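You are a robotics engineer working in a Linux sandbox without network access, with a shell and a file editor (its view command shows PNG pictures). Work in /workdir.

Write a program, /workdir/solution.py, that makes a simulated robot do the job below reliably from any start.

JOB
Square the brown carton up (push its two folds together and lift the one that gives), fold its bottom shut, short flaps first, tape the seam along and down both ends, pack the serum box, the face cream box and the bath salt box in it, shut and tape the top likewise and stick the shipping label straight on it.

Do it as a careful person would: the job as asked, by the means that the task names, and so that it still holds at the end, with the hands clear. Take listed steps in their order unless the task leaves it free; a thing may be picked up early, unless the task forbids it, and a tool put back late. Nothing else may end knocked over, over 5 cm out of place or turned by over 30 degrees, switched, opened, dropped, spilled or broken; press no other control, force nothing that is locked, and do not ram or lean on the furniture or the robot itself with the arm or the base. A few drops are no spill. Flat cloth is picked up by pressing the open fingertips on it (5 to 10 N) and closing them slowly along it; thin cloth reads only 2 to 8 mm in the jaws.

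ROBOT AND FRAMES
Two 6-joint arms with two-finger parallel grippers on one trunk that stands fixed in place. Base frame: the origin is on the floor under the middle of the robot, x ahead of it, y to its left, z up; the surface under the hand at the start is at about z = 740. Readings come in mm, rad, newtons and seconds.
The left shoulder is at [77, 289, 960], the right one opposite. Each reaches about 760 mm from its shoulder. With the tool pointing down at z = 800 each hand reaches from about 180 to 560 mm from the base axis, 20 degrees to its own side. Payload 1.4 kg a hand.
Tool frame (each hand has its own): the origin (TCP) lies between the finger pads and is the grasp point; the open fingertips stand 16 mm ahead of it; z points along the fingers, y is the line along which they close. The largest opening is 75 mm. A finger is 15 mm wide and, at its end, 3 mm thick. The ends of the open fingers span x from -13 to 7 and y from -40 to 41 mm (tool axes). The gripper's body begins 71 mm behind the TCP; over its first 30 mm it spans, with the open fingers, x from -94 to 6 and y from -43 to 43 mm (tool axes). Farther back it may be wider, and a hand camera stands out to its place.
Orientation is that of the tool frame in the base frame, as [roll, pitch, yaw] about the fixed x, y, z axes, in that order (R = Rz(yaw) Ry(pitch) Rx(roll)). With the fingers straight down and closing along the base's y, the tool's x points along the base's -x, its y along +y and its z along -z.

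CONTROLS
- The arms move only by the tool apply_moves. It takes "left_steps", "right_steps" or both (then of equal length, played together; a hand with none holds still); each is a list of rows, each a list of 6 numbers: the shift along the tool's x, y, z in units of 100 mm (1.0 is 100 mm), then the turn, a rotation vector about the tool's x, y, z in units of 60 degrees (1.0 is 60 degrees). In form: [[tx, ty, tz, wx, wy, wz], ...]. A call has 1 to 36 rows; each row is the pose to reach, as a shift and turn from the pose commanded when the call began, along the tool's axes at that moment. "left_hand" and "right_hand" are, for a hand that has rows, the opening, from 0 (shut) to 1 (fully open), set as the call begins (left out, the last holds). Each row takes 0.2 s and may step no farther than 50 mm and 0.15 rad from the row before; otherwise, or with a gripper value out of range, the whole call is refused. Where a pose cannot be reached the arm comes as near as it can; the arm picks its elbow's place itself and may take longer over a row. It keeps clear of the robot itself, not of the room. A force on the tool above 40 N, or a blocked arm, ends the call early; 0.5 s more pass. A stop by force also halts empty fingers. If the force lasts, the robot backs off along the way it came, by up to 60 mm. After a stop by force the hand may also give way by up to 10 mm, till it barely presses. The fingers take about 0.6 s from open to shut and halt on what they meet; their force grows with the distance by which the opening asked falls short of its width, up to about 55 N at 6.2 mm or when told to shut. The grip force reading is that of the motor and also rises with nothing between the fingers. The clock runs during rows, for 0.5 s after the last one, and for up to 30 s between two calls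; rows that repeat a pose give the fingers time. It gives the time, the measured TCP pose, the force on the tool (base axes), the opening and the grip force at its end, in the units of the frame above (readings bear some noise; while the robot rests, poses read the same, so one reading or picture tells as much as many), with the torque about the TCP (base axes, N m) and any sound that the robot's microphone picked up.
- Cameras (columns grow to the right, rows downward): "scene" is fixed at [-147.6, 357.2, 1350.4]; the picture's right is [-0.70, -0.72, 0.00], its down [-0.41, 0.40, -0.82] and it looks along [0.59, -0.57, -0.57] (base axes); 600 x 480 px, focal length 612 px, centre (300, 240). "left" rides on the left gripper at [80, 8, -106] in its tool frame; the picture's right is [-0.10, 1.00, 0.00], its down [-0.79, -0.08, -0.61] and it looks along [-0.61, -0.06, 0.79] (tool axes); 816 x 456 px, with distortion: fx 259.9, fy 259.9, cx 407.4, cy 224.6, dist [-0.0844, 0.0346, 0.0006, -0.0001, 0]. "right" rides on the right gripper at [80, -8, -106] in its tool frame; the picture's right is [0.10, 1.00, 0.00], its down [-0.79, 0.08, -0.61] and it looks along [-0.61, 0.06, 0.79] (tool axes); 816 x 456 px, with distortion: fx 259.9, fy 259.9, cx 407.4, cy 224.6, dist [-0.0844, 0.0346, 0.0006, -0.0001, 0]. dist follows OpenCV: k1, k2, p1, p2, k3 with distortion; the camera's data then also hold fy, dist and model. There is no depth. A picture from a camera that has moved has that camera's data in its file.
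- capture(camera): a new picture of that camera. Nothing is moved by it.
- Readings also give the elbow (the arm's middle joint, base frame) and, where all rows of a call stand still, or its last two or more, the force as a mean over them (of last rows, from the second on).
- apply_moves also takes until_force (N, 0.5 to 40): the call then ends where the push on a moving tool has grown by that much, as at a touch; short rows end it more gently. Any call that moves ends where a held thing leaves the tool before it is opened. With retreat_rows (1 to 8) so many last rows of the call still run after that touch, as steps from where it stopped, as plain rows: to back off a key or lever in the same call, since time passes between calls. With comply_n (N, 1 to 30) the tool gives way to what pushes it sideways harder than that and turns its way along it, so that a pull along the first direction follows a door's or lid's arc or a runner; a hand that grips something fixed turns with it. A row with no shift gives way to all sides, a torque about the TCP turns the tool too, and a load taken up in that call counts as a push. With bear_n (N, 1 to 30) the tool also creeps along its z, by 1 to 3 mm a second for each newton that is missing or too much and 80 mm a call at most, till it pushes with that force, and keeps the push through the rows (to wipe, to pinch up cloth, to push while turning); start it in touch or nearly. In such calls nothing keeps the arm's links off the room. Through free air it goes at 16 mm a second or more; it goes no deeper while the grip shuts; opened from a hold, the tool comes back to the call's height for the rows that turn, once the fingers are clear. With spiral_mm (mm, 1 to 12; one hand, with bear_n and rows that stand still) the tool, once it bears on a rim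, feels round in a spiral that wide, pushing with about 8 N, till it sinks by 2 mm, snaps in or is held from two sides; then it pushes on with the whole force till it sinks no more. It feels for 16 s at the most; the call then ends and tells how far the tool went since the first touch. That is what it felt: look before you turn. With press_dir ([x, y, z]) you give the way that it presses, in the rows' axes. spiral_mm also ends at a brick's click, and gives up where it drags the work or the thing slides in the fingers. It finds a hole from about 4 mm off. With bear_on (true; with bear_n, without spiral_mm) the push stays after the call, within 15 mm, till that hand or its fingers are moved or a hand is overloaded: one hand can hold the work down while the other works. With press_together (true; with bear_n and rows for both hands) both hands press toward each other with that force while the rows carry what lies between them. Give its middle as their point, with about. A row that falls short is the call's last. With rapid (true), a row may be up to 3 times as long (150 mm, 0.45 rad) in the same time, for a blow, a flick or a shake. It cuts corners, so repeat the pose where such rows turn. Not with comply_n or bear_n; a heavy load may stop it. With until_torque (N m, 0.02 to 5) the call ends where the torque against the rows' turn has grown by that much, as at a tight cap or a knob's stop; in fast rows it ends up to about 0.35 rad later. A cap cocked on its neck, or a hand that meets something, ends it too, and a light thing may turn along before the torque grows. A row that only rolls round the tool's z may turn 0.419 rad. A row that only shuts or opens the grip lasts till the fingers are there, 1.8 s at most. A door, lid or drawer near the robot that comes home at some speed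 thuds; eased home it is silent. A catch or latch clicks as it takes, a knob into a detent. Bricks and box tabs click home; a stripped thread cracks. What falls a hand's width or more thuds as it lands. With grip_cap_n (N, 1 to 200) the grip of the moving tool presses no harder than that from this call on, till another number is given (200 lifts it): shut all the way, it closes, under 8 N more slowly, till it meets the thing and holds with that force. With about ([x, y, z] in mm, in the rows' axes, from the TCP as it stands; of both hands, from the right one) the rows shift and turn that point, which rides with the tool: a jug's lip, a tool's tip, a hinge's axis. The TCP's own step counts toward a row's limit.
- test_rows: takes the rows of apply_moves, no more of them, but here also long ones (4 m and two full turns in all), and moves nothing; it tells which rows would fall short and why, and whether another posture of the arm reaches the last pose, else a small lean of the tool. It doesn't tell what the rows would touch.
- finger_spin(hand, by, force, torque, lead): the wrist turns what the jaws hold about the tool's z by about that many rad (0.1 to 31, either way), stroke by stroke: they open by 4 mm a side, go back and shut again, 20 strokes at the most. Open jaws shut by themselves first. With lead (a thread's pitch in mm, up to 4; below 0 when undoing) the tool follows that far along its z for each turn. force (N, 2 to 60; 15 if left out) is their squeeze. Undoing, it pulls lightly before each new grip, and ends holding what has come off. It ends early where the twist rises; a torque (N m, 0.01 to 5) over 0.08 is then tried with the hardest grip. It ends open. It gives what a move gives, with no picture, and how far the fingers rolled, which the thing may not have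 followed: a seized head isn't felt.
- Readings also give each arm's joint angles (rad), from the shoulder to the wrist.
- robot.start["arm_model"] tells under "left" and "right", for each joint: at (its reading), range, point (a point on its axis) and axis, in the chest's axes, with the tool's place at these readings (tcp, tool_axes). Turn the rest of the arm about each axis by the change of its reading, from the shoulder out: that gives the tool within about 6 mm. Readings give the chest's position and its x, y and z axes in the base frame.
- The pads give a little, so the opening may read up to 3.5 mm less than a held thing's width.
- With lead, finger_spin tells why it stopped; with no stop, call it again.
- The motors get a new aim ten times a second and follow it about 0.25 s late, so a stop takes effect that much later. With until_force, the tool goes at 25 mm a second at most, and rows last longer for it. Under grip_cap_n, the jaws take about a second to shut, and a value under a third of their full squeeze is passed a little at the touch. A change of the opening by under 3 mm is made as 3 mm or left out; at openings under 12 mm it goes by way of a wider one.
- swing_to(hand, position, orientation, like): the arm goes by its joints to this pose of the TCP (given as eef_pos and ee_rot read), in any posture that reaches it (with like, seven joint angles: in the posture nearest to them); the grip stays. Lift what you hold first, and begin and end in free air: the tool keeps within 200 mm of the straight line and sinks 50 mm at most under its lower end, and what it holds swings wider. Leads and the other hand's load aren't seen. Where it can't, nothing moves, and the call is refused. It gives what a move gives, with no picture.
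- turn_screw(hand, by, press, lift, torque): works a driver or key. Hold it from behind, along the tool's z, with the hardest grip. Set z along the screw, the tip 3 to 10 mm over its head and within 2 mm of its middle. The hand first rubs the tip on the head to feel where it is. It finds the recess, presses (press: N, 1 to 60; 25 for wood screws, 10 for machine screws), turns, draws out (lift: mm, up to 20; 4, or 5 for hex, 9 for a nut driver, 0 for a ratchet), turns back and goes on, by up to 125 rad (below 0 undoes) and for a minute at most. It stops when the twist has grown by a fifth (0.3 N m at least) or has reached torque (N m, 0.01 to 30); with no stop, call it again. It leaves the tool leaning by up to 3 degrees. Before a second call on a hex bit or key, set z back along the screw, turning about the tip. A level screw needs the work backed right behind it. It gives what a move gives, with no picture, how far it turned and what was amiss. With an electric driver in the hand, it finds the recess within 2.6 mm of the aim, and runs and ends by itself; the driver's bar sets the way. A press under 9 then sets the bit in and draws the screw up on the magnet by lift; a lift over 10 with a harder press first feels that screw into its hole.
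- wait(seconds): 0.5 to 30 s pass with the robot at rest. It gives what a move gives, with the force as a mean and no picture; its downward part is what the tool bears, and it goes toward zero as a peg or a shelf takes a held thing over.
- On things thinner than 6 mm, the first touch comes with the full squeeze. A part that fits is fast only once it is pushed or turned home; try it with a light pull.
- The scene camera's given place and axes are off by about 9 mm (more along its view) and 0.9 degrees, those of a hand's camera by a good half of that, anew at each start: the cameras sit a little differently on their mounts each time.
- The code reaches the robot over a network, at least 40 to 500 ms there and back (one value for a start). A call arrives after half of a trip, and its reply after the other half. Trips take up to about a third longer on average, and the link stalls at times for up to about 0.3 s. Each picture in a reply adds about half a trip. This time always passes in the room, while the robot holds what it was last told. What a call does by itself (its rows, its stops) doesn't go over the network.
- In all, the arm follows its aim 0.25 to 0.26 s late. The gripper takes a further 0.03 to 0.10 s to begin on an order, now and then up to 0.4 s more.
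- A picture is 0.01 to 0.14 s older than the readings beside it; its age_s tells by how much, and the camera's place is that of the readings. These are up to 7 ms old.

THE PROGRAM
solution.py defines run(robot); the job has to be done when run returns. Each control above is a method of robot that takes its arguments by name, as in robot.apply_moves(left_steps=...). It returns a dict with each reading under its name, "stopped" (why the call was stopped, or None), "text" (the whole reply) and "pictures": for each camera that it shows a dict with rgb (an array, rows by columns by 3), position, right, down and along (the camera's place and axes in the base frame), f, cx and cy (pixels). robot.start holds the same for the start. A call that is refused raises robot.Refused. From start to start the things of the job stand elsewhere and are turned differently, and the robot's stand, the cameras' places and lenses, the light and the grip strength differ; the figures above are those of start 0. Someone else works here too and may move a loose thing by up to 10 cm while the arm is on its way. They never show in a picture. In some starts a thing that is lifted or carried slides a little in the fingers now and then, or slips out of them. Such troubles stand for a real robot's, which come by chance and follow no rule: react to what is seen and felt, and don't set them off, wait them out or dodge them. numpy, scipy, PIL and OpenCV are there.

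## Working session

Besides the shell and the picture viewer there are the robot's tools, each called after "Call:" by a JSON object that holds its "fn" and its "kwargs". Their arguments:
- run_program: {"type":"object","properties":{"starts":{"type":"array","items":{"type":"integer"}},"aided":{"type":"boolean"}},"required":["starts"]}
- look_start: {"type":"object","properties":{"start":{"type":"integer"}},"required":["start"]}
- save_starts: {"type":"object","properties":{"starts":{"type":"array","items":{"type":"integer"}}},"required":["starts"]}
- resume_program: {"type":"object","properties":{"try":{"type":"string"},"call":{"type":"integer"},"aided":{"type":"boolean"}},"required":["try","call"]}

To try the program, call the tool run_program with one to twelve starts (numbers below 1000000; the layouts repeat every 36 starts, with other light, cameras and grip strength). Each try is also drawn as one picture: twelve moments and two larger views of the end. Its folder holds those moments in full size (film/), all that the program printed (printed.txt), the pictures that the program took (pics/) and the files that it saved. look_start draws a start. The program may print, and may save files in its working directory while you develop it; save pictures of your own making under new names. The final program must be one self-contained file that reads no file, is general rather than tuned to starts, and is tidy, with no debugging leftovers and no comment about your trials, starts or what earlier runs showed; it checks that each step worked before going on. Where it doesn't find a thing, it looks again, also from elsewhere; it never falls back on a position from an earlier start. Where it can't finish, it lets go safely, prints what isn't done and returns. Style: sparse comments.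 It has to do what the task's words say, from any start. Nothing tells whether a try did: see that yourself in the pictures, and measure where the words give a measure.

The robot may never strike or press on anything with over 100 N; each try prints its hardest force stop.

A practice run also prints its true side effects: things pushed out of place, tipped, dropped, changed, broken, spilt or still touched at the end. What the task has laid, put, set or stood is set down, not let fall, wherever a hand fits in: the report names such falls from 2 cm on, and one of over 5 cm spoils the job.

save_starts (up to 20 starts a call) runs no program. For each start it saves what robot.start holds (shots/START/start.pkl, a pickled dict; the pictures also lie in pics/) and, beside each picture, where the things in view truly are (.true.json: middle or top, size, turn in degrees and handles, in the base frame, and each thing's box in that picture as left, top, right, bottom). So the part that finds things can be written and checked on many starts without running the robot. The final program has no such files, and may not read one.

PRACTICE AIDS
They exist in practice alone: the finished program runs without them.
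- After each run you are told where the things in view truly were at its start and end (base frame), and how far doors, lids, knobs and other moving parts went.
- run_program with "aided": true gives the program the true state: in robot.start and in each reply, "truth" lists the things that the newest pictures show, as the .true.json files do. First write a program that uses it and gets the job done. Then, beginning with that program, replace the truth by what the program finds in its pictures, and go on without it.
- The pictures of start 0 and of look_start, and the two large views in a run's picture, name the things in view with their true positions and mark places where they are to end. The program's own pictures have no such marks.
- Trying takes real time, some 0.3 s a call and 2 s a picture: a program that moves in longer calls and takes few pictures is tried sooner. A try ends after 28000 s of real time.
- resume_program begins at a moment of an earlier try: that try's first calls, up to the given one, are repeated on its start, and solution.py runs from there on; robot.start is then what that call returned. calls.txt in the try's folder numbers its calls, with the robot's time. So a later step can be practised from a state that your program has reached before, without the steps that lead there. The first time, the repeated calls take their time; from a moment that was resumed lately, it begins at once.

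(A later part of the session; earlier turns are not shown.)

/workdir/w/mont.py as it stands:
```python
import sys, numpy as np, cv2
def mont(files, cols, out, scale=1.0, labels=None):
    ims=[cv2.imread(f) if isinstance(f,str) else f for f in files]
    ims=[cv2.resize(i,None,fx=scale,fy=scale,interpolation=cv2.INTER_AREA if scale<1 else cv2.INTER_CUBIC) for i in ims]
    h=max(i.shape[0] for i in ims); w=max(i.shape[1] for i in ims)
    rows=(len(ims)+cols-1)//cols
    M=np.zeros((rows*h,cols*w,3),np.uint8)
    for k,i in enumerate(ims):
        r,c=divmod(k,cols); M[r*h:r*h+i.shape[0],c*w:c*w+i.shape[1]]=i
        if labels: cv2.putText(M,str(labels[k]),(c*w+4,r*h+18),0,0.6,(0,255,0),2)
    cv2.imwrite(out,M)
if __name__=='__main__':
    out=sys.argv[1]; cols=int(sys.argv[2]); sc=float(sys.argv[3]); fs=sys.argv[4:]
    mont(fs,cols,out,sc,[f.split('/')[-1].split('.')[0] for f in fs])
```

```bash
cd /workdir; grep -nE "RETRY|failed|MOVED|AGAIN|not done|leant|out of reach, app|blocked|thud|Error" runs/094_*/log.txt | sed 's/runs.094_start//; s/.log.txt//; s/; the commanded.*one//' | cut -c1-170; echo; sed -n '/turning it upright/,$p' runs/094_start15/log.txt | cut -c1-220 | tail -60
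```

```text
10:59:   # 105  left hand out of reach, approached as far as the arm can: row 1 (row 1: the arm can't take that pose from this posture; short by 0.0 mm and 0.07 rad)
10:107:   # 171 stopped in row 9 (right hand): the arm was blocked
10:108:    RETRY stopped in row 9 (right hand): the arm was blocked
12:167:    RETRY stopped in row 3 (right hand): the held thing left the tool
15:152:    MOVED the bath salt box has moved
15:162:    RETRY the bath salt box is not in the hand
15:165:packing the boxes failed: the hand cannot get there
15:175:not done: packing the boxes, folding its top shut, taping its top, sticking the label on
19:92:    MOVED the carton has moved
21:55:   # 101  left hand out of reach, approached as far as the arm can: row 1 (row 1: the arm can't take that pose from this posture; short by 0.0 mm and 0.052 rad)
21:144:    RETRY stopped in row 3 (right hand): the held thing left the tool
21:177:   # 291  left hand out of reach, approached as far as the arm can: row 1 (row 1: the arm can't take that pose from this posture; short by 0.0 mm and 0.052 rad)
25:62:   # 108  left hand out of reach, approached as far as the arm can: row 1 (row 1: the arm can't take that pose from this posture; short by 0.0 mm and 0.052 rad)
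25:150:    RETRY the face cream box is not in the hand
25:184:   # 297  left hand out of reach, approached as far as the arm can: row 1 (row 1: the arm can't take that pose from this posture; short by 0.0 mm and 0.052 rad)
26:154:    RETRY stopped in row 2 (right hand): the held thing left the tool
26:187:    RETRY stopped in row 2 (right hand): the held thing left the tool
29:86:    RETRY the tape does not follow
29:87:   # 146 stopped in row 23 (right hand): the held thing left the tool heard: snap, thud
29:88:    AGAIN stopped in row 23 (right hand): the held thing left the tool
29:95:taping its bottom failed: the gun is not to be seen
29:108:    RETRY the gun is not to be seen
29:116:putting the tape gun back failed: the gun is not to be seen
29:118:not done: taping its bottom, turning it upright, packing the boxes, folding its top shut, taping its top, sticking the label on, putting the tape gun back

    lying [499.0, -210.0, -65.0] 1.2
    way left l:reac2.2,trun2.7,corn1.3,slop1.6,room4.2
    way right r:reac1.0,trun16.2,corn1.8,slop0.9,room2.2
[195] confirm [-2, 1, 0] 0.59 104 true [-3, 3, 0]
[197] t=434.4 pinch | l p=[337,-159,868] e=[0,2,-1]/0 W=[4,-5,-1] o=0.0 | r p=[498,-354,862] e=[-1,2,-4]/1 W=[-4,3,0] o=0.0
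[198] t=439.2 lying | l p=[444,-94,873] e=[1,0,-3]/1 W=[1,-3,0] o=0.0 | r p=[541,-329,882] e=[3,2,4]/1 W=[-3,4,-1] o=0.0
    way left l:reac1.7,trun16.2,othe4.5,room5.7
    way right r:reac2.0,trun6.3,othe3.0,room2.9
[202] t=443.5 track Lying [513, -209, -69, -1, 0, -1, 2, -1] err [2, -1, 0, 0, -1, -1, 1, -2] 0.57 128 1
    way right r:reac1.9,trun6.2,room4.9
[204] confirm [2, -7, 0] 0.63 49 true [-2, 1, 0]
[206] t=452.2 gripped | l p=[299,382,980] e=[-1,2,0]/0 W=[0,0,0] o=0.0 | r p=[440,-239,958] e=[21,6,32]/8 W=[-2,-1,-3] o=2.9
[207] t=458.4 stands | l p=[299,381,980] e=[-1,1,0]/1 W=[0,0,0] o=0.0 | r p=[537,-166,904] e=[-1,-3,4]/1 W=[0,1,-4] o=2.8
    way left l:reac1.8,trun16.2,othe2.1,room4.3
    way right r:reac1.7,trun4.7,othe2.6,room5.1
[212] t=465.6 track Carton [488, -219, -44, -1, 0, -1, 3, -1] err [3, -4, 0, 1, -1, -1, 1, -2] 0.68 131 1
[212] t=465.6 real=1395 cpu=67    ===== packing the boxes
    pair 67 l:reac1.9,trun16.2,cart1.8,flap2.3,room3.6 r:reac1.2,trun10.0,cart3.2,flap3.8,room4.8
[215] confirm [-1, -1, 0] 0.55 92 true [-3, 4, 0]
[219] t=482.1 led | l p=[515,-113,891] e=[-1,-1,-3]/0 W=[-1,1,1] o=2.8 | r p=[430,-272,893] e=[1,0,-1]/0 W=[0,0,1] o=2.9
    way left l:reac1.8,trun16.2,othe2.1,room4.3
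    way right r:reac1.7,trun4.7,othe2.6,room4.8
[224] t=489.7 track Carton [492, -210, -45, -1, 0, -2, -14, -14] err [3, -3, 0, 0, -1, -2, -2, -2] 0.67 137 1
    pair 178 l:reac1.3,trun14.6,slop1.6,cart3.4,room6.0 r:reac1.7,trun16.2,cart1.5,flap1.0,room4.3
[227] confirm [-1, -2, -1] 0.67 79 true [-3, 3, 0]
[230] t=504.5 spread | l p=[409,-119,913] e=[1,0,1]/0 W=[0,0,0] o=0.0 | r p=[577,-294,888] e=[0,1,-2]/0 W=[-1,-1,0] o=2.9
    way left l:reac1.8,trun16.2,othe2.1,room4.2
    way right r:reac1.8,trun9.0,othe1.3,room5.1
[235] t=510.5 track Carton [493, -210, -45, -1, -14, -9, -15, -14] err [2, -2, 0, 0, -2, 1, -3, -2] 0.61 145 1
    pack bath salt box r:reac-2.8,trun13.2,room1.2,into1.1 r:reac1.1,trun16.2,cart0.4
    way left l:reac2.4,trun16.2,room1.3,pick1.3
    restow bath salt box left [444.0, 160.0, 270.0]
[237] spot bath salt box 50 [445, 178, 31] err [-19, -31, 0] [0.88, 18.0, 1.0]
    way left l:reac2.2,trun12.4,othe11.2,room2.6
    way right r:reac1.7,trun16.2,othe2.3,room2.3
[240] spot bath salt box 130 [478, 243, 32] err [-2, 3, 1] [0.8, 36.0, 1.29]
    MOVED the bath salt box has moved
    pack bath salt box r:reac-5.4,trun11.7,room0.7,into-0.4 r:reac1.0,trun16.2,cart-0.2
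    way left l:reac2.0,trun16.2,room1.3,pick1.3
    restow bath salt box left [469.0, 235.0, 0.0]
[242] spot bath salt box 50 [478, 242, 32] err [-2, 2, 1] [0.73, 18.0, 1.03]
[244] t=528.8 grip | l p=[477,242,765] e=[-1,0,-4]/0 W=[0,0,2] o=49.2 | r p=[301,-380,978] e=[1,0,-2]/0 W=[0,0,1] o=0.0
[248] t=533.7 down | l p=[467,235,766] e=[-2,0,-3]/0 W=[0,0,0] o=49.2 | r p=[300,-380,978] e=[0,0,-2]/0 W=[0,0,1] o=0.0
    pack bath salt box r:reac-6.4,trun11.5,room0.6,into-0.4 r:reac1.0,trun16.2,cart-0.2
[252] spot bath salt box 50 [466, 238, 1] err [-3, 2, 1] [0.88, 13.0, 0.85]
[254] t=550.4 grip | l p=[296,380,980] e=[-4,0,0]/0 W=[0,0,0] o=72.2 | r p=[405,153,760] e=[1,-2,-2]/6 W=[-1,-1,1] o=0.0
    RETRY the bath salt box is not in the hand
    way left l:reac1.7,trun9.6,othe7.6,room2.8
    way right r:reac1.0,trun1.7,othe-0.2,room4.1
packing the boxes failed: the hand cannot get there
[257] t=554.3 real=1586 cpu=71    ===== letting go
[259] t=557.0 real=1590 cpu=71    ===== setting the box down
[259] t=557.0 real=1590 cpu=71    ===== laying the tape gun down
[259] t=557.0 real=1590 cpu=71    ===== putting the tape gun back
    way right r:reac1.6,trun16.2,room5.0
[261] spot gun 50 [414, -675, 21] err [7, 0, 1] [0.68, 38.0, 0.28]
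[263] t=566.2 gun gripped | l p=[300,380,977] e=[0,0,-3]/0 W=[0,0,2] o=75.0 | r p=[369,-710,763] e=[0,0,1]/0 W=[0,0,0] o=21.9
[270] spot gun 50 [583, -620, -7] err [8, -3, 1] [0.71, 39.0, 0.33]
[270] t=575.1 real=1630 cpu=71    ===== clearing the hands
not done: packing the boxes, folding its top shut, taping its top, sticking the label on
```

```bash
cd /workdir; sed -n '/taping its bottom/,$p' runs/094_start29/log.txt | cut -c1-200 | grep -v "^ *way"| head -60; ls runs/094_start29 | tr '\n' ' ' | cut -c1-1500
```

```text
[127] t=282.4 real=958 cpu=45    ===== taping its bottom
[129] spot gun 50 [326, -676, 21] err [2, -4, 1] [0.68, 36.0, 0.54]
[131] t=291.7 gun gripped | l p=[297,378,980] e=[-3,-2,0]/0 W=[0,0,0] o=0.0 | r p=[281,-712,761] e=[0,0,-1]/0 W=[0,0,0] o=21.7
[134] confirm [-3, 0, 0] 0.72 60 true [-3, -1, 0]
[135] t=299.6 halfway | l p=[393,-179,947] e=[0,-1,-2]/0 W=[-1,0,-6] o=74.9 | r p=[282,-711,841] e=[1,0,-1]/1 W=[0,0,0] o=21.7
[136] t=300.8 held | l p=[396,-174,932] e=[3,3,-1]/1 W=[1,-3,-13] o=26.2 | r p=[282,-711,841] e=[1,0,-1]/1 W=[0,0,0] o=21.7
[138]  roller 160 4 -74 beta 85 skew 0 0 F [0, -1, 1]
[139]  roller 119 1 -66 beta 86 skew 0 0 F [-5, 0, 1]
[140] heard: rip roller 119 3 -18 beta 85 skew 0 -1 F [-5, 0, 1]
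[141]  roller 39 -2 13 beta 88 skew 0 0 F [-1, 0, -7]
    RETRY the tape does not follow
   # 146 stopped in row 23 (right hand): the held thing left the tool; the commanded pose is now the measured one heard: snap, thud
    AGAIN stopped in row 23 (right hand): the held thing left the tool; the commanded pose is now the measured one
[156] spot gun 130 [528, -792, -138] err None [0.22, 52.0, 0.17]
[158] spot gun 200 [588, -782, 40] err None [0.33, 52.0, 0.41]
[160] spot gun 400 [495, -835, 177] err None [0.32, 50.0, 0.43]
taping its bottom failed: the gun is not to be seen
[160] t=347.2 real=1152 cpu=50    ===== letting go
[163] t=353.4 real=1163 cpu=50    ===== setting the box down
[163] t=353.4 real=1163 cpu=50    ===== laying the tape gun down
[163] t=353.4 real=1163 cpu=50    ===== putting the tape gun back
[165] spot gun 50 [402, -619, 46] err [-191, 186, 4] [0.16, 28.0, 0.04]
[167] spot gun 130 [498, -788, -125] err None [0.26, 53.0, 0.42]
[169] spot gun 200 [573, -766, 43] err None [0.34, 28.0, 0.37]
[172] spot gun 400 [488, -832, 174] err None [0.32, 50.0, 0.46]
    RETRY the gun is not to be seen
[176] spot gun 50 [457, -718, 58] err None [0.15, 53.0, 0.05]
[178] spot gun 130 [498, -791, -132] err None [0.26, 55.0, 0.4]
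[181] spot gun 200 [563, -764, 41] err None [0.44, 30.0, 0.36]
[184] spot gun 400 [475, -829, 161] err None [0.36, 49.0, 0.42]
putting the tape gun back failed: the gun is not to be seen
[184] t=407.0 real=1276 cpu=60    ===== clearing the hands
not done: taping its bottom, turning it upright, packing the boxes, folding its top shut, taping its top, sticking the label on, putting the tape gun back
calls.txt film film.png log.txt log103_track.pkl log105_confirm.pkl log115_track.pkl log117_confirm.pkl log127_track.pkl log129_spot.pkl log134_confirm.pkl log156_spot.pkl log158_spot.pkl log160_spot.pkl log165_spot.pkl log167_spot.pkl log169_spot.pkl log172_spot.pkl log176_spot.pkl log178_spot.pkl log181_spot.pkl log184_spot.pkl log28_survey.pkl log30_spot.pkl log39_spot.pkl log42_spot.pkl log50_spot.pkl log53_spot.pkl log69_track.pkl log71_confirm.pkl log79_track.pkl log83_confirm.pkl log92_track.pkl log95_confirm.pkl pics printed.txt solution.py state0.pkl state103.pkl state105.pkl state115.pkl state117.pkl state127.pkl state129.pkl state134.pkl state156.pkl state158.pkl state160.pkl state163.pkl state165.pkl state167.pkl state169.pkl state172.pkl state176.pkl state178.pkl state181.pkl state184.pkl state28.pkl state30.pkl state39.pkl state42.pkl state50.pkl state53.pkl state69.pkl state71.pkl state79.pkl state83.pkl state92.pkl state95.pkl 
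```

View /workdir/runs/094_start29/film.png

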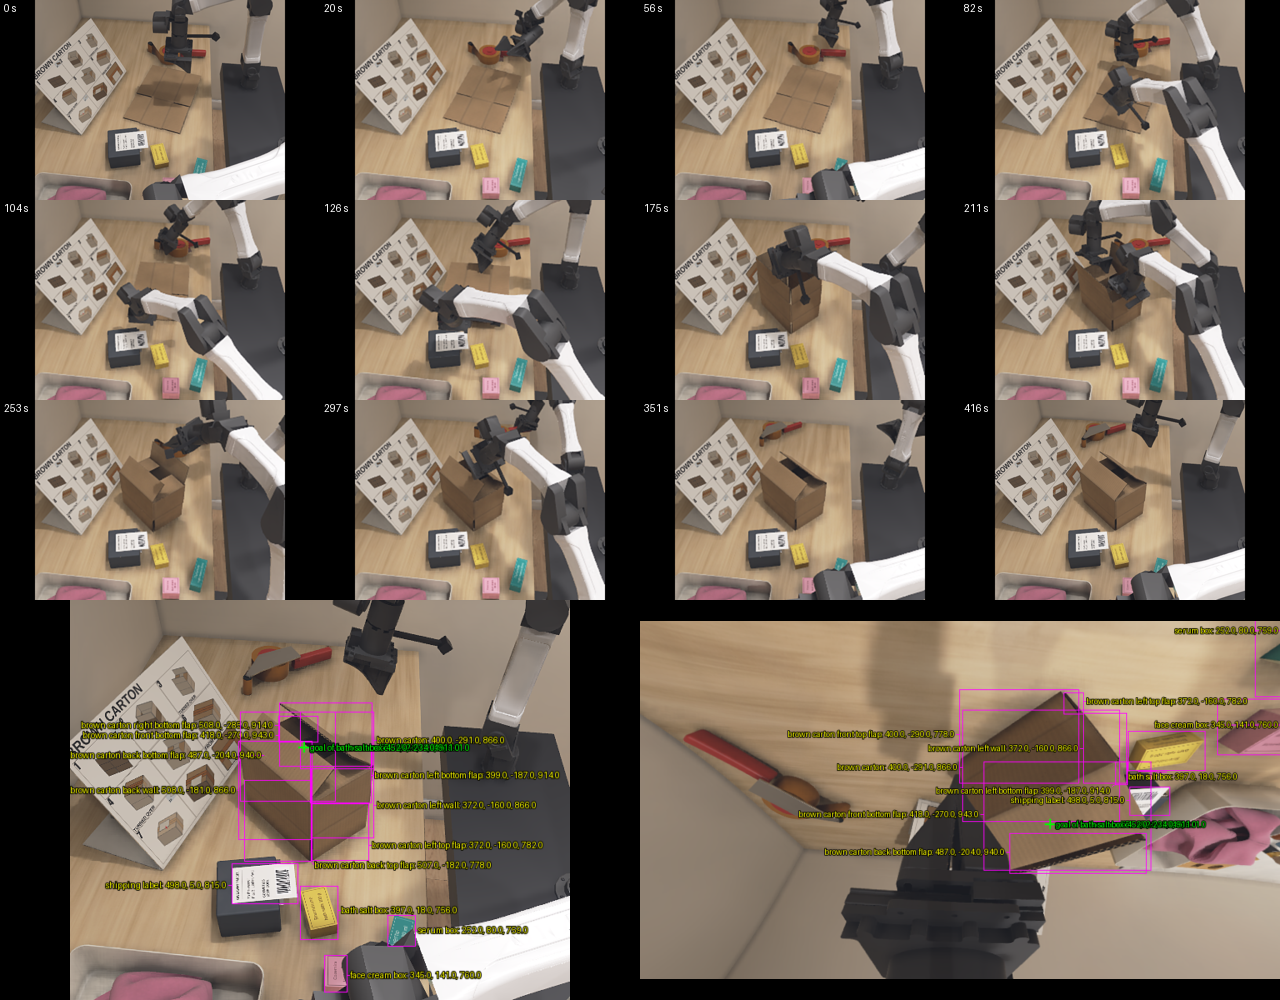

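```bash
cd /workdir; for r in 29 10 24 28 25; do echo == $r; grep -E "held \||roller|beside \||halfway" runs/094_start$r/log.txt | head -8 | sed 's/| r p.*//' | cut -c1-120; done; echo; sed -n '/taping its bottom/,$p' runs/094_start29/log.txt | cut -c1-200 | head -8; grep -B12 "taping its bottom$" runs/094_start29/log.txt | cut -c1-160;  sed -n '134,150p' runs/094_start29/calls.txt | cut -c1-200
```

```text
== 29
[107] t=232.8 flap held | l p=[443,-92,974] e=[0,-1,-1]/0 W=[-1,1,0] o=2.7 
[119] t=262.1 flap held | l p=[310,-221,977] e=[1,2,0]/0 W=[1,0,0] o=2.7 
[135] t=299.6 halfway | l p=[393,-179,947] e=[0,-1,-2]/0 W=[-1,0,-6] o=74.9 
[136] t=300.8 held | l p=[396,-174,932] e=[3,3,-1]/1 W=[1,-3,-13] o=26.2 
[138]  roller 160 4 -74 beta 85 skew 0 0 F [0, -1, 1]
[139]  roller 119 1 -66 beta 86 skew 0 0 F [-5, 0, 1]
[140] heard: rip roller 119 3 -18 beta 85 skew 0 -1 F [-5, 0, 1]
[141]  roller 39 -2 13 beta 88 skew 0 0 F [-1, 0, -7]
== 10
[115] t=291.5 flap held | l p=[468,-75,973] e=[0,0,-3]/1 W=[-1,1,0] o=2.8 
[127] t=322.6 flap held | l p=[332,-196,974] e=[0,1,-3]/1 W=[0,0,0] o=2.7 
[143] t=365.9 halfway | l p=[416,-156,948] e=[-2,0,-2]/0 W=[0,0,-7] o=74.9 
[144] t=367.4 held | l p=[414,-155,932] e=[-3,1,-2]/0 W=[2,-2,-12] o=26.6 
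[146]  roller 155 1 -75 beta 86 skew 1 0 F [1, 0, 1]
[147]  roller 117 0 -65 beta 87 skew 0 0 F [-4, 0, 1]
[148] heard: rip roller 116 -2 -19 beta 85 skew 0 0 F [-5, 0, 0]
[149] heard: rip roller 53 0 16 beta 86 skew 0 0 F [-1, 0, -7]
== 24
[111] t=251.3 flap held | l p=[455,-105,977] e=[-2,0,1]/0 W=[2,-2,-1] o=2.6 
[123] t=281.8 flap held | l p=[323,-220,978] e=[2,1,0]/0 W=[0,0,0] o=2.6 
[139] t=318.7 halfway | l p=[401,-183,949] e=[-4,1,0]/0 W=[0,0,-7] o=74.8 
[140] t=319.9 held | l p=[401,-182,932] e=[-5,2,-2]/1 W=[2,-3,-13] o=25.3 
[142]  roller 157 3 -74 beta 86 skew 0 0 F [0, -1, 1]
[143]  roller 120 1 -65 beta 86 skew 0 0 F [-5, 0, 1]
[144] heard: rip roller 119 1 -20 beta 85 skew 0 0 F [-5, 0, 1]
[145] heard: rip, rip roller 47 -1 14 beta 87 skew 0 0 F [-1, 0, -7]
== 28
[106] t=249.3 flap held | l p=[458,-80,975] e=[0,0,-1]/0 W=[-1,0,0] o=2.4 
[118] t=278.2 flap held | l p=[319,-194,976] e=[0,-1,-1]/0 W=[-1,1,1] o=2.4 
[134] t=317.0 halfway | l p=[401,-154,948] e=[-3,1,-2]/1 W=[0,0,-7] o=74.9 
[135] t=318.3 held | l p=[400,-152,931] e=[-4,3,-3]/1 W=[2,-3,-13] o=25.2 
[137]  roller 158 3 -72 beta 85 skew 0 0 F [0, 0, 0]
[138]  roller 121 2 -65 beta 86 skew 1 0 F [-5, 0, 0]
[139] heard: rip roller 121 1 -20 beta 85 skew 0 0 F [-5, 0, 1]
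[140] heard: rip, rip roller 50 -2 13 beta 87 skew -1 0 F [-1, 0, -7]
== 25
[118] t=246.6 flap held | l p=[459,-100,976] e=[1,0,0]/0 W=[-1,2,0] o=2.6 
[130] t=276.2 flap held | l p=[324,-219,978] e=[1,-1,1]/0 W=[-1,1,0] o=2.6 
[146] t=313.5 halfway | l p=[401,-179,949] e=[-2,-1,-1]/0 W=[0,0,-7] o=74.9 
[147] t=314.7 held | l p=[400,-178,932] e=[-3,0,-2]/1 W=[2,-2,-12] o=26.2 
[149]  roller 156 4 -72 beta 86 skew 1 0 F [0, -1, 1]
[150]  roller 121 0 -69 beta 86 skew 0 0 F [-5, -1, 1]
[151] heard: rip roller 121 2 -19 beta 85 skew 0 0 F [-5, 0, 0]
[152] heard: rip, rip roller 53 0 15 beta 86 skew 0 0 F [-1, 0, -7]

[127] t=282.4 real=958 cpu=45    ===== taping its bottom
[129] spot gun 50 [326, -676, 21] err [2, -4, 1] [0.68, 36.0, 0.54]
[131] t=291.7 gun gripped | l p=[297,378,980] e=[-3,-2,0]/0 W=[0,0,0] o=0.0 | r p=[281,-712,761] e=[0,0,-1]/0 W=[0,0,0] o=21.7
    way left l:reac1.2,trun12.0,arm4.4,gun3.6,room5.8
    way left l:reac1.6,trun16.2,slop1.7,arm1.9,gun1.2,room3.6
[134] confirm [-3, 0, 0] 0.72 60 true [-3, -1, 0]
[135] t=299.6 halfway | l p=[393,-179,947] e=[0,-1,-2]/0 W=[-1,0,-6] o=74.9 | r p=[282,-711,841] e=[1,0,-1]/1 W=[0,0,0] o=21.7
[136] t=300.8 held | l p=[396,-174,932] e=[3,3,-1]/1 W=[1,-3,-13] o=26.2 | r p=[282,-711,841] e=[1,0,-1]/1 W=[0,0,0] o=21.7
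[107] t=232.8 flap held | l p=[443,-92,974] e=[0,-1,-1]/0 W=[-1,1,0] o=2.7 | r p=[301,-380,978] e=[1,0,-2]/0 W=[0,0,1] o=0.0
[109] t=243.5 creased | l p=[386,-149,922] e=[-1,-2,-1]/1 W=[0,0,-8] o=2.7 | r p=[301,-380,978] e=[1,0,-2]/0 W=[0,0,1] o=0.0
    way left l:reac3.1,trun12.4,othe2.3,room4.1
    way right r:reac1.4,trun11.9,othe3.2,room5.7
[115] t=252.8 track Carton [445, -233, -45, 1, 88, 89, -10, 45] err [1, -2, 0, 0, 2, 1, 1, 0] 0.54 175 1
    way left l:reac1.5,trun2.3,flap1.2,room3.8
[117] confirm [6, 4, 1] 0.7 26 true [-1, 2, 0]
[119] t=262.1 flap held | l p=[310,-221,977] e=[1,2,0]/0 W=[1,0,0] o=2.7 | r p=[300,-379,979] e=[0,1,-1]/0 W=[0,0,1] o=0.0
[121] t=272.6 creased | l p=[357,-171,920] e=[-3,1,-4]/1 W=[2,-2,-7] o=2.7 | r p=[300,-378,978] e=[0,2,-2]/1 W=[0,0,1] o=0.0
    way left l:reac3.3,trun12.4,othe2.1,room4.0
    way right r:reac1.4,trun8.1,othe2.8,room5.7
[127] t=282.4 track Carton [448, -233, -45, 1, 88, 89, 46, 48] err [3, 1, 0, 1, 1, 0, -1, 3] 0.48 177 1
[127] t=282.4 real=958 cpu=45    ===== taping its bottom
134 297.5 s capture
135 299.6 s apply_moves
136 300.8 s apply_moves
137 307.3 s apply_moves
138 308.2 s apply_moves
139 310.0 s apply_moves
140 311.7 s apply_moves
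141 315.1 s apply_moves
142 316.4 s apply_moves
143 317.6 s apply_moves
144 319.3 s apply_moves
145 320.9 s apply_moves
146 327.0 s apply_moves
147 327.8 s swing_to
148 328.7 s swing_to
149 329.9 s apply_moves
150 331.1 s apply_moves
```

```bash
cd /workdir; sed -n '95,135p' runs/094_start10/log.txt | grep -v "^ *way" | cut -c1-170; echo; for a in "12 160 168" "21 138 145" "26 148 155" "26 181 188" "25 144 156"; do set -- $a; echo == $1; sed -n "$2,$3p" runs/094_start$1/log.txt | grep -v "^ *way" | cut -c1-190; done
```

```text
[164] spot gun 50 [321, -637, 22] err [3, -3, 0] [0.62, 34.0, 0.4]
[167] t=428.5 track Sealed [476, -213, -43, 0, 90, 90, 90, 90] err [3, -1, 0, -2, -4, -7, 0, 0] 0.57 148 1
[167] TAPE [0.86, 1.0, 1.0]
[167] t=428.5 real=1307 cpu=64    ===== turning it upright
    lying [480.0, -240.0, -65.0] 1.2
[170] confirm [1, -4, -1] 0.39 96 true [-3, 1, 0]
   # 171 stopped in row 9 (right hand): the arm was blocked; the commanded pose is now the measured one
    RETRY stopped in row 9 (right hand): the arm was blocked; the commanded pose is now the measured one
[179] t=447.5 track Sealed [475, -211, -43, 0, 90, 90, 90, 90] err [2, 1, 0, -2, -4, -7, 0, 0] 0.63 128 1
[182] confirm [-3, -4, -1] 0.56 85 true [-2, -1, 0]
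[184] t=458.4 pinch | l p=[348,-156,866] e=[1,3,-3]/1 W=[4,-4,0] o=0.0 | r p=[520,-341,863] e=[-2,2,-3]/1 W=[-4,3,0] o=0.0
[185] t=464.3 lying | l p=[433,-130,884] e=[8,-6,8]/3 W=[0,-1,0] o=0.0 | r p=[514,-339,907] e=[-4,21,28]/7 W=[-1,2,-6] o=0.0
[189] t=470.4 track Lying [495, -271, -76, -3, -1, 2, -2, -3] err [2, -3, 0, -1, -2, 2, -3, -4] 0.53 131 1
[191] confirm [-1, 3, 0] 0.59 46 true [-2, 3, 0]
[193] t=481.5 gripped | l p=[300,378,979] e=[0,-2,-1]/0 W=[0,0,1] o=0.0 | r p=[421,-294,961] e=[23,1,35]/8 W=[0,0,-5] o=2.9
[194] t=488.0 stands | l p=[299,378,979] e=[-1,-2,-1]/0 W=[0,0,1] o=0.0 | r p=[536,-185,907] e=[-2,0,7]/1 W=[1,1,-5] o=2.9
[199] t=496.9 track Carton [482, -234, -45, -3, 1, -1, 1, -1] err [3, -3, 0, 0, 0, -1, 0, -2] 0.68 153 1
[199] t=496.9 real=1445 cpu=70    ===== packing the boxes
    pair 58 l:reac1.5,trun16.2,cart1.7,flap2.3,room4.7 r:reac1.2,trun10.6,cart3.2,flap3.8,room4.8
[203] confirm [-1, 2, 0] 0.67 89 true [-3, 3, 0]
[207] t=521.2 led | l p=[512,-133,892] e=[-2,0,-2]/0 W=[0,1,0] o=2.8 | r p=[429,-295,893] e=[-2,1,-1]/0 W=[0,0,1] o=2.8
[212] t=528.9 track Carton [489, -230, -45, -2, 3, -5, -15, -12] err [2, -1, 0, 0, 1, -5, -3, 0] 0.55 154 1
    pair 178 l:reac1.8,trun15.7,slop1.3,cart3.0,room5.5 r:reac1.4,trun16.2,cart1.7,flap1.0,room3.9
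[215] confirm [1, 2, 0] 0.58 77 true [-2, 1, 0]

== 12
[260] t=611.3 track Carton [483, -237, -45, 0, -17, -10, -14, -13] err [5, -1, 0, 0, -3, 1, -2, 0] 0.56 143 1
    pack serum box r:reac1.0,trun15.1,room1.8,into1.3 r:reac1.4,trun16.2,cart1.1
    pack serum box r:reac1.0,trun15.1,room1.8,into1.3 r:reac1.4,trun16.2,cart1.1
[262] spot serum box 50 [420, 115, 74] err [3, 0, 0] [0.91, 20.0, 0.92]
[264] t=625.0 grip | l p=[299,378,980] e=[-1,-2,0]/0 W=[0,0,0] o=0.0 | r p=[417,97,774] e=[3,3,-1]/1 W=[-1,0,1] o=37.8
   # 265 stopped in row 3 (right hand): the held thing left the tool; the commanded pose is now the measured one
    RETRY stopped in row 3 (right hand): the held thing left the tool; the commanded pose is now the measured one
== 21
[226] t=524.0 grip | l p=[501,194,779] e=[5,-2,1]/1 W=[0,0,0] o=54.6 | r p=[300,-379,978] e=[0,1,-2]/0 W=[0,0,2] o=0.0
[230] t=528.9 down | l p=[427,34,778] e=[-5,-1,0]/0 W=[1,0,-3] o=54.6 | r p=[300,-379,978] e=[0,1,-2]/0 W=[0,0,2] o=0.0
    pack face cream box r:reac1.2,trun16.2,room2.2,into1.3 r:reac0.7,trun16.2,cart-0.2
[234] spot face cream box 50 [424, 30, 29] err [-1, -3, 0] [0.85, 16.0, 0.99]
[236] t=539.8 grip | l p=[298,379,981] e=[-2,-1,1]/0 W=[0,0,-1] o=74.7 | r p=[422,27,776] e=[-2,-3,-2]/1 W=[-1,-1,1] o=54.6
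   # 237 stopped in row 3 (right hand): the held thing left the tool; the commanded pose is now the measured one
    RETRY stopped in row 3 (right hand): the held thing left the tool; the commanded pose is now the measured one
== 26
[238] t=534.4 grip | l p=[322,137,766] e=[-3,0,-3]/1 W=[0,1,3] o=49.1 | r p=[302,-380,979] e=[2,0,-1]/0 W=[0,0,1] o=0.0
[242] t=539.8 down | l p=[403,-12,766] e=[-2,3,-3]/1 W=[0,0,-1] o=49.1 | r p=[302,-380,979] e=[2,0,-1]/0 W=[0,0,1] o=0.0
    pack bath salt box r:reac1.7,trun11.8,room1.3,into1.3 r:reac1.9,trun16.2,cart0.4
[246] spot bath salt box 50 [404, -14, 30] err [-2, -3, 0] [0.95, 18.0, 0.91]
[248] t=551.0 grip | l p=[304,381,981] e=[4,1,1]/1 W=[-1,0,0] o=72.1 | r p=[404,-15,765] e=[-1,-1,-4]/0 W=[0,0,1] o=49.1
   # 249 stopped in row 2 (right hand): the held thing left the tool; the commanded pose is now the measured one
    RETRY stopped in row 2 (right hand): the held thing left the tool; the commanded pose is now the measured one
== 26
[297] t=649.3 track Carton [477, -233, -46, -2, -15, -12, -12, -14] err [3, -1, 0, 0, -1, -2, 0, -3] 0.67 143 1
    pack serum box r:reac3.9,trun1.8,room1.8,into1.3 r:reac1.6,trun16.2,cart1.2
    pack serum box r:reac3.9,trun1.8,room1.8,into1.3 r:reac1.6,trun16.2,cart1.2
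[299] spot serum box 50 [325, 34, 30] err [-3, -2, 0] [0.97, 18.0, 0.88]
[301] t=661.3 grip | l p=[299,379,980] e=[-1,-1,0]/0 W=[0,0,0] o=0.0 | r p=[306,20,772] e=[0,-3,-3]/0 W=[0,0,1] o=37.3
   # 302 stopped in row 2 (right hand): the held thing left the tool; the commanded pose is now the measured one
    RETRY stopped in row 2 (right hand): the held thing left the tool; the commanded pose is now the measured one
== 25
[229] spot face cream box 50 [384, 93, 2] err [0, 4, 1] [0.94, 16.0, 0.95]
[231] t=504.2 grip | l p=[381,93,776] e=[-3,0,-2]/0 W=[0,0,1] o=54.4 | r p=[302,-380,979] e=[2,0,-1]/0 W=[0,0,1] o=0.0
[235] t=509.7 down | l p=[386,60,776] e=[-4,0,-2]/1 W=[0,0,-1] o=54.4 | r p=[303,-380,979] e=[3,0,-1]/0 W=[0,0,1] o=0.0
    pack face cream box r:reac1.3,trun10.5,room2.2,into1.3 r:reac0.8,trun16.2,cart-0.1
[239] spot face cream box 50 [387, 52, 60] err [-3, 4, 1] [0.91, 16.0, 0.96]
[241] t=524.8 grip | l p=[298,379,980] e=[-2,-1,0]/1 W=[0,0,0] o=74.9 | r p=[387,51,774] e=[0,-1,-4]/0 W=[-1,0,2] o=0.0
    RETRY the face cream box is not in the hand
[248] spot face cream box 130 [416, 7, 59] err [1, 4, 0] [0.69, 35.0, 1.05]
[251] t=543.5 track Carton [475, -258, -49, -1, -15, -10, -9, -14] err [2, -4, 0, 0, -2, -1, 3, -3] 0.61 136 1
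```

```bash
cd /workdir; sed -n '196,214p' runs/093_start42/log.txt | cut -c1-200; grep -E "side|gauge|parking" runs/093_start42/log.txt runs/094_start29/log.txt; sed -n '/^class Stub/,/fake=0/p' lib/dev.py; sed -n '/def confirmed/,/^class Stub/p' lib/dev.py; cat w/lload.py
```

```text
[313] t=801.9 track Carton [477, -252, -43, -2, 94, 95, 42, 48] err [3, -1, 0, 0, -1, -1, -4, 2] 0.59 171 1
[313] t=801.9 real=3125 cpu=91    ===== taping its top
[315] spot gun 50 [322, -673, 11] err [1, 0, 1] [0.69, 33.0, 0.59]
[317] t=811.7 gun gripped | l p=[297,381,980] e=[-3,1,0]/1 W=[0,0,0] o=0.0 | r p=[270,-700,760] e=[-1,0,-2]/0 W=[0,0,1] o=21.8
    way left l:reac1.3,trun10.5,arm4.8,gun3.7,room4.1
    way left l:reac2.6,trun16.2,slop1.7,arm2.7,gun1.3,room2.3
[320] confirm [-6, 4, 0] 0.72 57 true [-3, 1, 0]
[321] t=820.8 halfway | l p=[419,-201,873] e=[-1,-2,-2]/0 W=[-1,1,-6] o=74.8 | r p=[272,-700,842] e=[1,1,0]/0 W=[0,0,0] o=21.8
[322] t=822.3 held | l p=[419,-198,858] e=[-1,0,-2]/1 W=[2,-2,-12] o=25.9 | r p=[272,-700,842] e=[1,1,0]/0 W=[0,0,0] o=21.8
   # 323 stopped in row 21 (right hand): the held thing left the tool; the commanded pose is now the measured one heard: thud
    RETRY stopped in row 21 (right hand): the held thing left the tool; the commanded pose is now the measured one
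    way right r:reac1.5,trun16.2,othe11.6,room3.6
[333] spot gun 130 [495, -601, 74] err [-5, -11, -6] [0.3, 51.0, 0.58]
    way right r:reac1.7,trun16.2,othe10.2,room5.7
[335] spot gun 200 [498, -596, 73] err [-1, -5, -7] [0.37, 52.0, 0.49]
    way right r:reac2.6,trun16.2,othe10.3,room5.7
[337] spot gun 400 [499, -595, 75] err [-1, -5, -4] [0.26, 52.0, 0.79]
taping its top failed: the gun is not to be seen
[337] t=852.5 real=3288 cpu=94    ===== letting go
runs/093_start42/log.txt:    side 12 -980.0
runs/093_start42/log.txt:    gauge [2, 5] 0.5 edge 198.0
runs/093_start42/log.txt:    parking [330.0, -679.0, 10.0] 1.7
runs/093_start42/log.txt:[153] t=395.6 beside | l p=[471,-152,927] e=[-1,2,-5]/0 W=[0,0,-13] o=0.0 | r p=[509,-287,1128] e=[2,-2,-3]/1 W=[-1,0,-7] o=21.8
runs/094_start29/log.txt:    side 18 -944.0
runs/094_start29/log.txt:    gauge [-12, -2] -0.1 edge 182.0
runs/094_start29/log.txt:    parking [330.0, -678.2, 20.0] 2.0
class Stub:
    class Refused(Exception): pass
    def __init__(s): s.start=pickle.load(open('/workdir/shots/19/start.pkl','rb'))
class Dry(Dev):
    """no robot: the arms arrive where they're told and the things stay as believed"""
    quiet=True
    def call(s,name,**args):
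        s.n+=1
        if name=='apply_moves':
            k=max(len(v) for kk,v in args.items() if kk.endswith('_steps')); s.t=round(s.t+k*.2+.9,1)
            for a in s.arms.values():
                a.q=a.aim; a.opening=a.width
            if s.right.width==0 and s.fake: s.right.opening=s.fake
            if s.left.width==0 and s.fake: s.left.opening=s.fake
        return {'stopped':None,'text':'heard: rip, snap','pictures':{}}
    fake=0
    def confirmed(s,views,p,share,count):
        t=s.true_carton(); s.log('confirm',views,p=p,marks=(share,count),true=t)
        print(f'[{s.n}] confirm',R0((p-s.carton.state)[:3]),round(share,2),count,'true',None if t is None else R0((t-s.carton.state)[:3]),flush=True)
    def show(s,tag=''):
        o=f'[{s.n}] t={s.t} {tag}'
        for h,a in s.arms.items():
            o+=f' | {h[0]} p={R0(a.at[:3,3])} e={R0(a.at[:3,3]-a.goal[:3,3])}/{np.degrees(apart(a.at,a.goal)[1]):.0f} W={R0(a.exerted())} o={a.opening}'
        print(o.replace(', ',','),flush=True)
    def roller(s,tag):
        c=s.carton; d=put(s.right.at,s.right.lever)-c.point(0,0); G=s.right.at@inv(s.grasp)
        print(f'[{s.n}] {tag} roller',round(d@c.u),round(d@c.v),round(d[2]),'beta',round(np.degrees(np.arctan2(-G[2,0],G[:3,0]@c.u))),'skew',round(np.degrees(np.arcsin(G[:3,2]@c.u))),round(np.degrees(np.arcsin(G[2,2]))),'F',R0(s.right.exerted()@np.c_[c.u,c.v,Z]),flush=True)
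class Stub:
import sys; sys.path.insert(0,'/workdir/lib'); sys.path.insert(0,'/workdir/w')
from dev import *
import glob,re
from vload import draw,crop
from mont import mont
np.set_printoptions(precision=1,suppress=True,linewidth=200)
def lload(f):
    D=pickle.load(open(f,'rb')); V=[]
    for d in D['views']:
        v=View.__new__(View); v.__dict__.update(d); v.rgb=cv2.imdecode(d['png'],1)
        v.log=(2048*cv2.GaussianBlur(np.log(v.rgb+np.float32(8)),(0,0),0.8)).astype(np.int16); v.place(v.T); V.append(v)
    D['views']=V; D['tag']=re.sub(r'.*runs/(\d+)_start(\d+)/log(\d+).*',r'\1_\2@\3',f); return D
def logs(kind,pat='*'):
    return sorted(glob.glob(f'/workdir/runs/{pat}/log*_{kind}.pkl'),key=lambda f:[int(x) for x in re.findall(r'\d+',f)])
```

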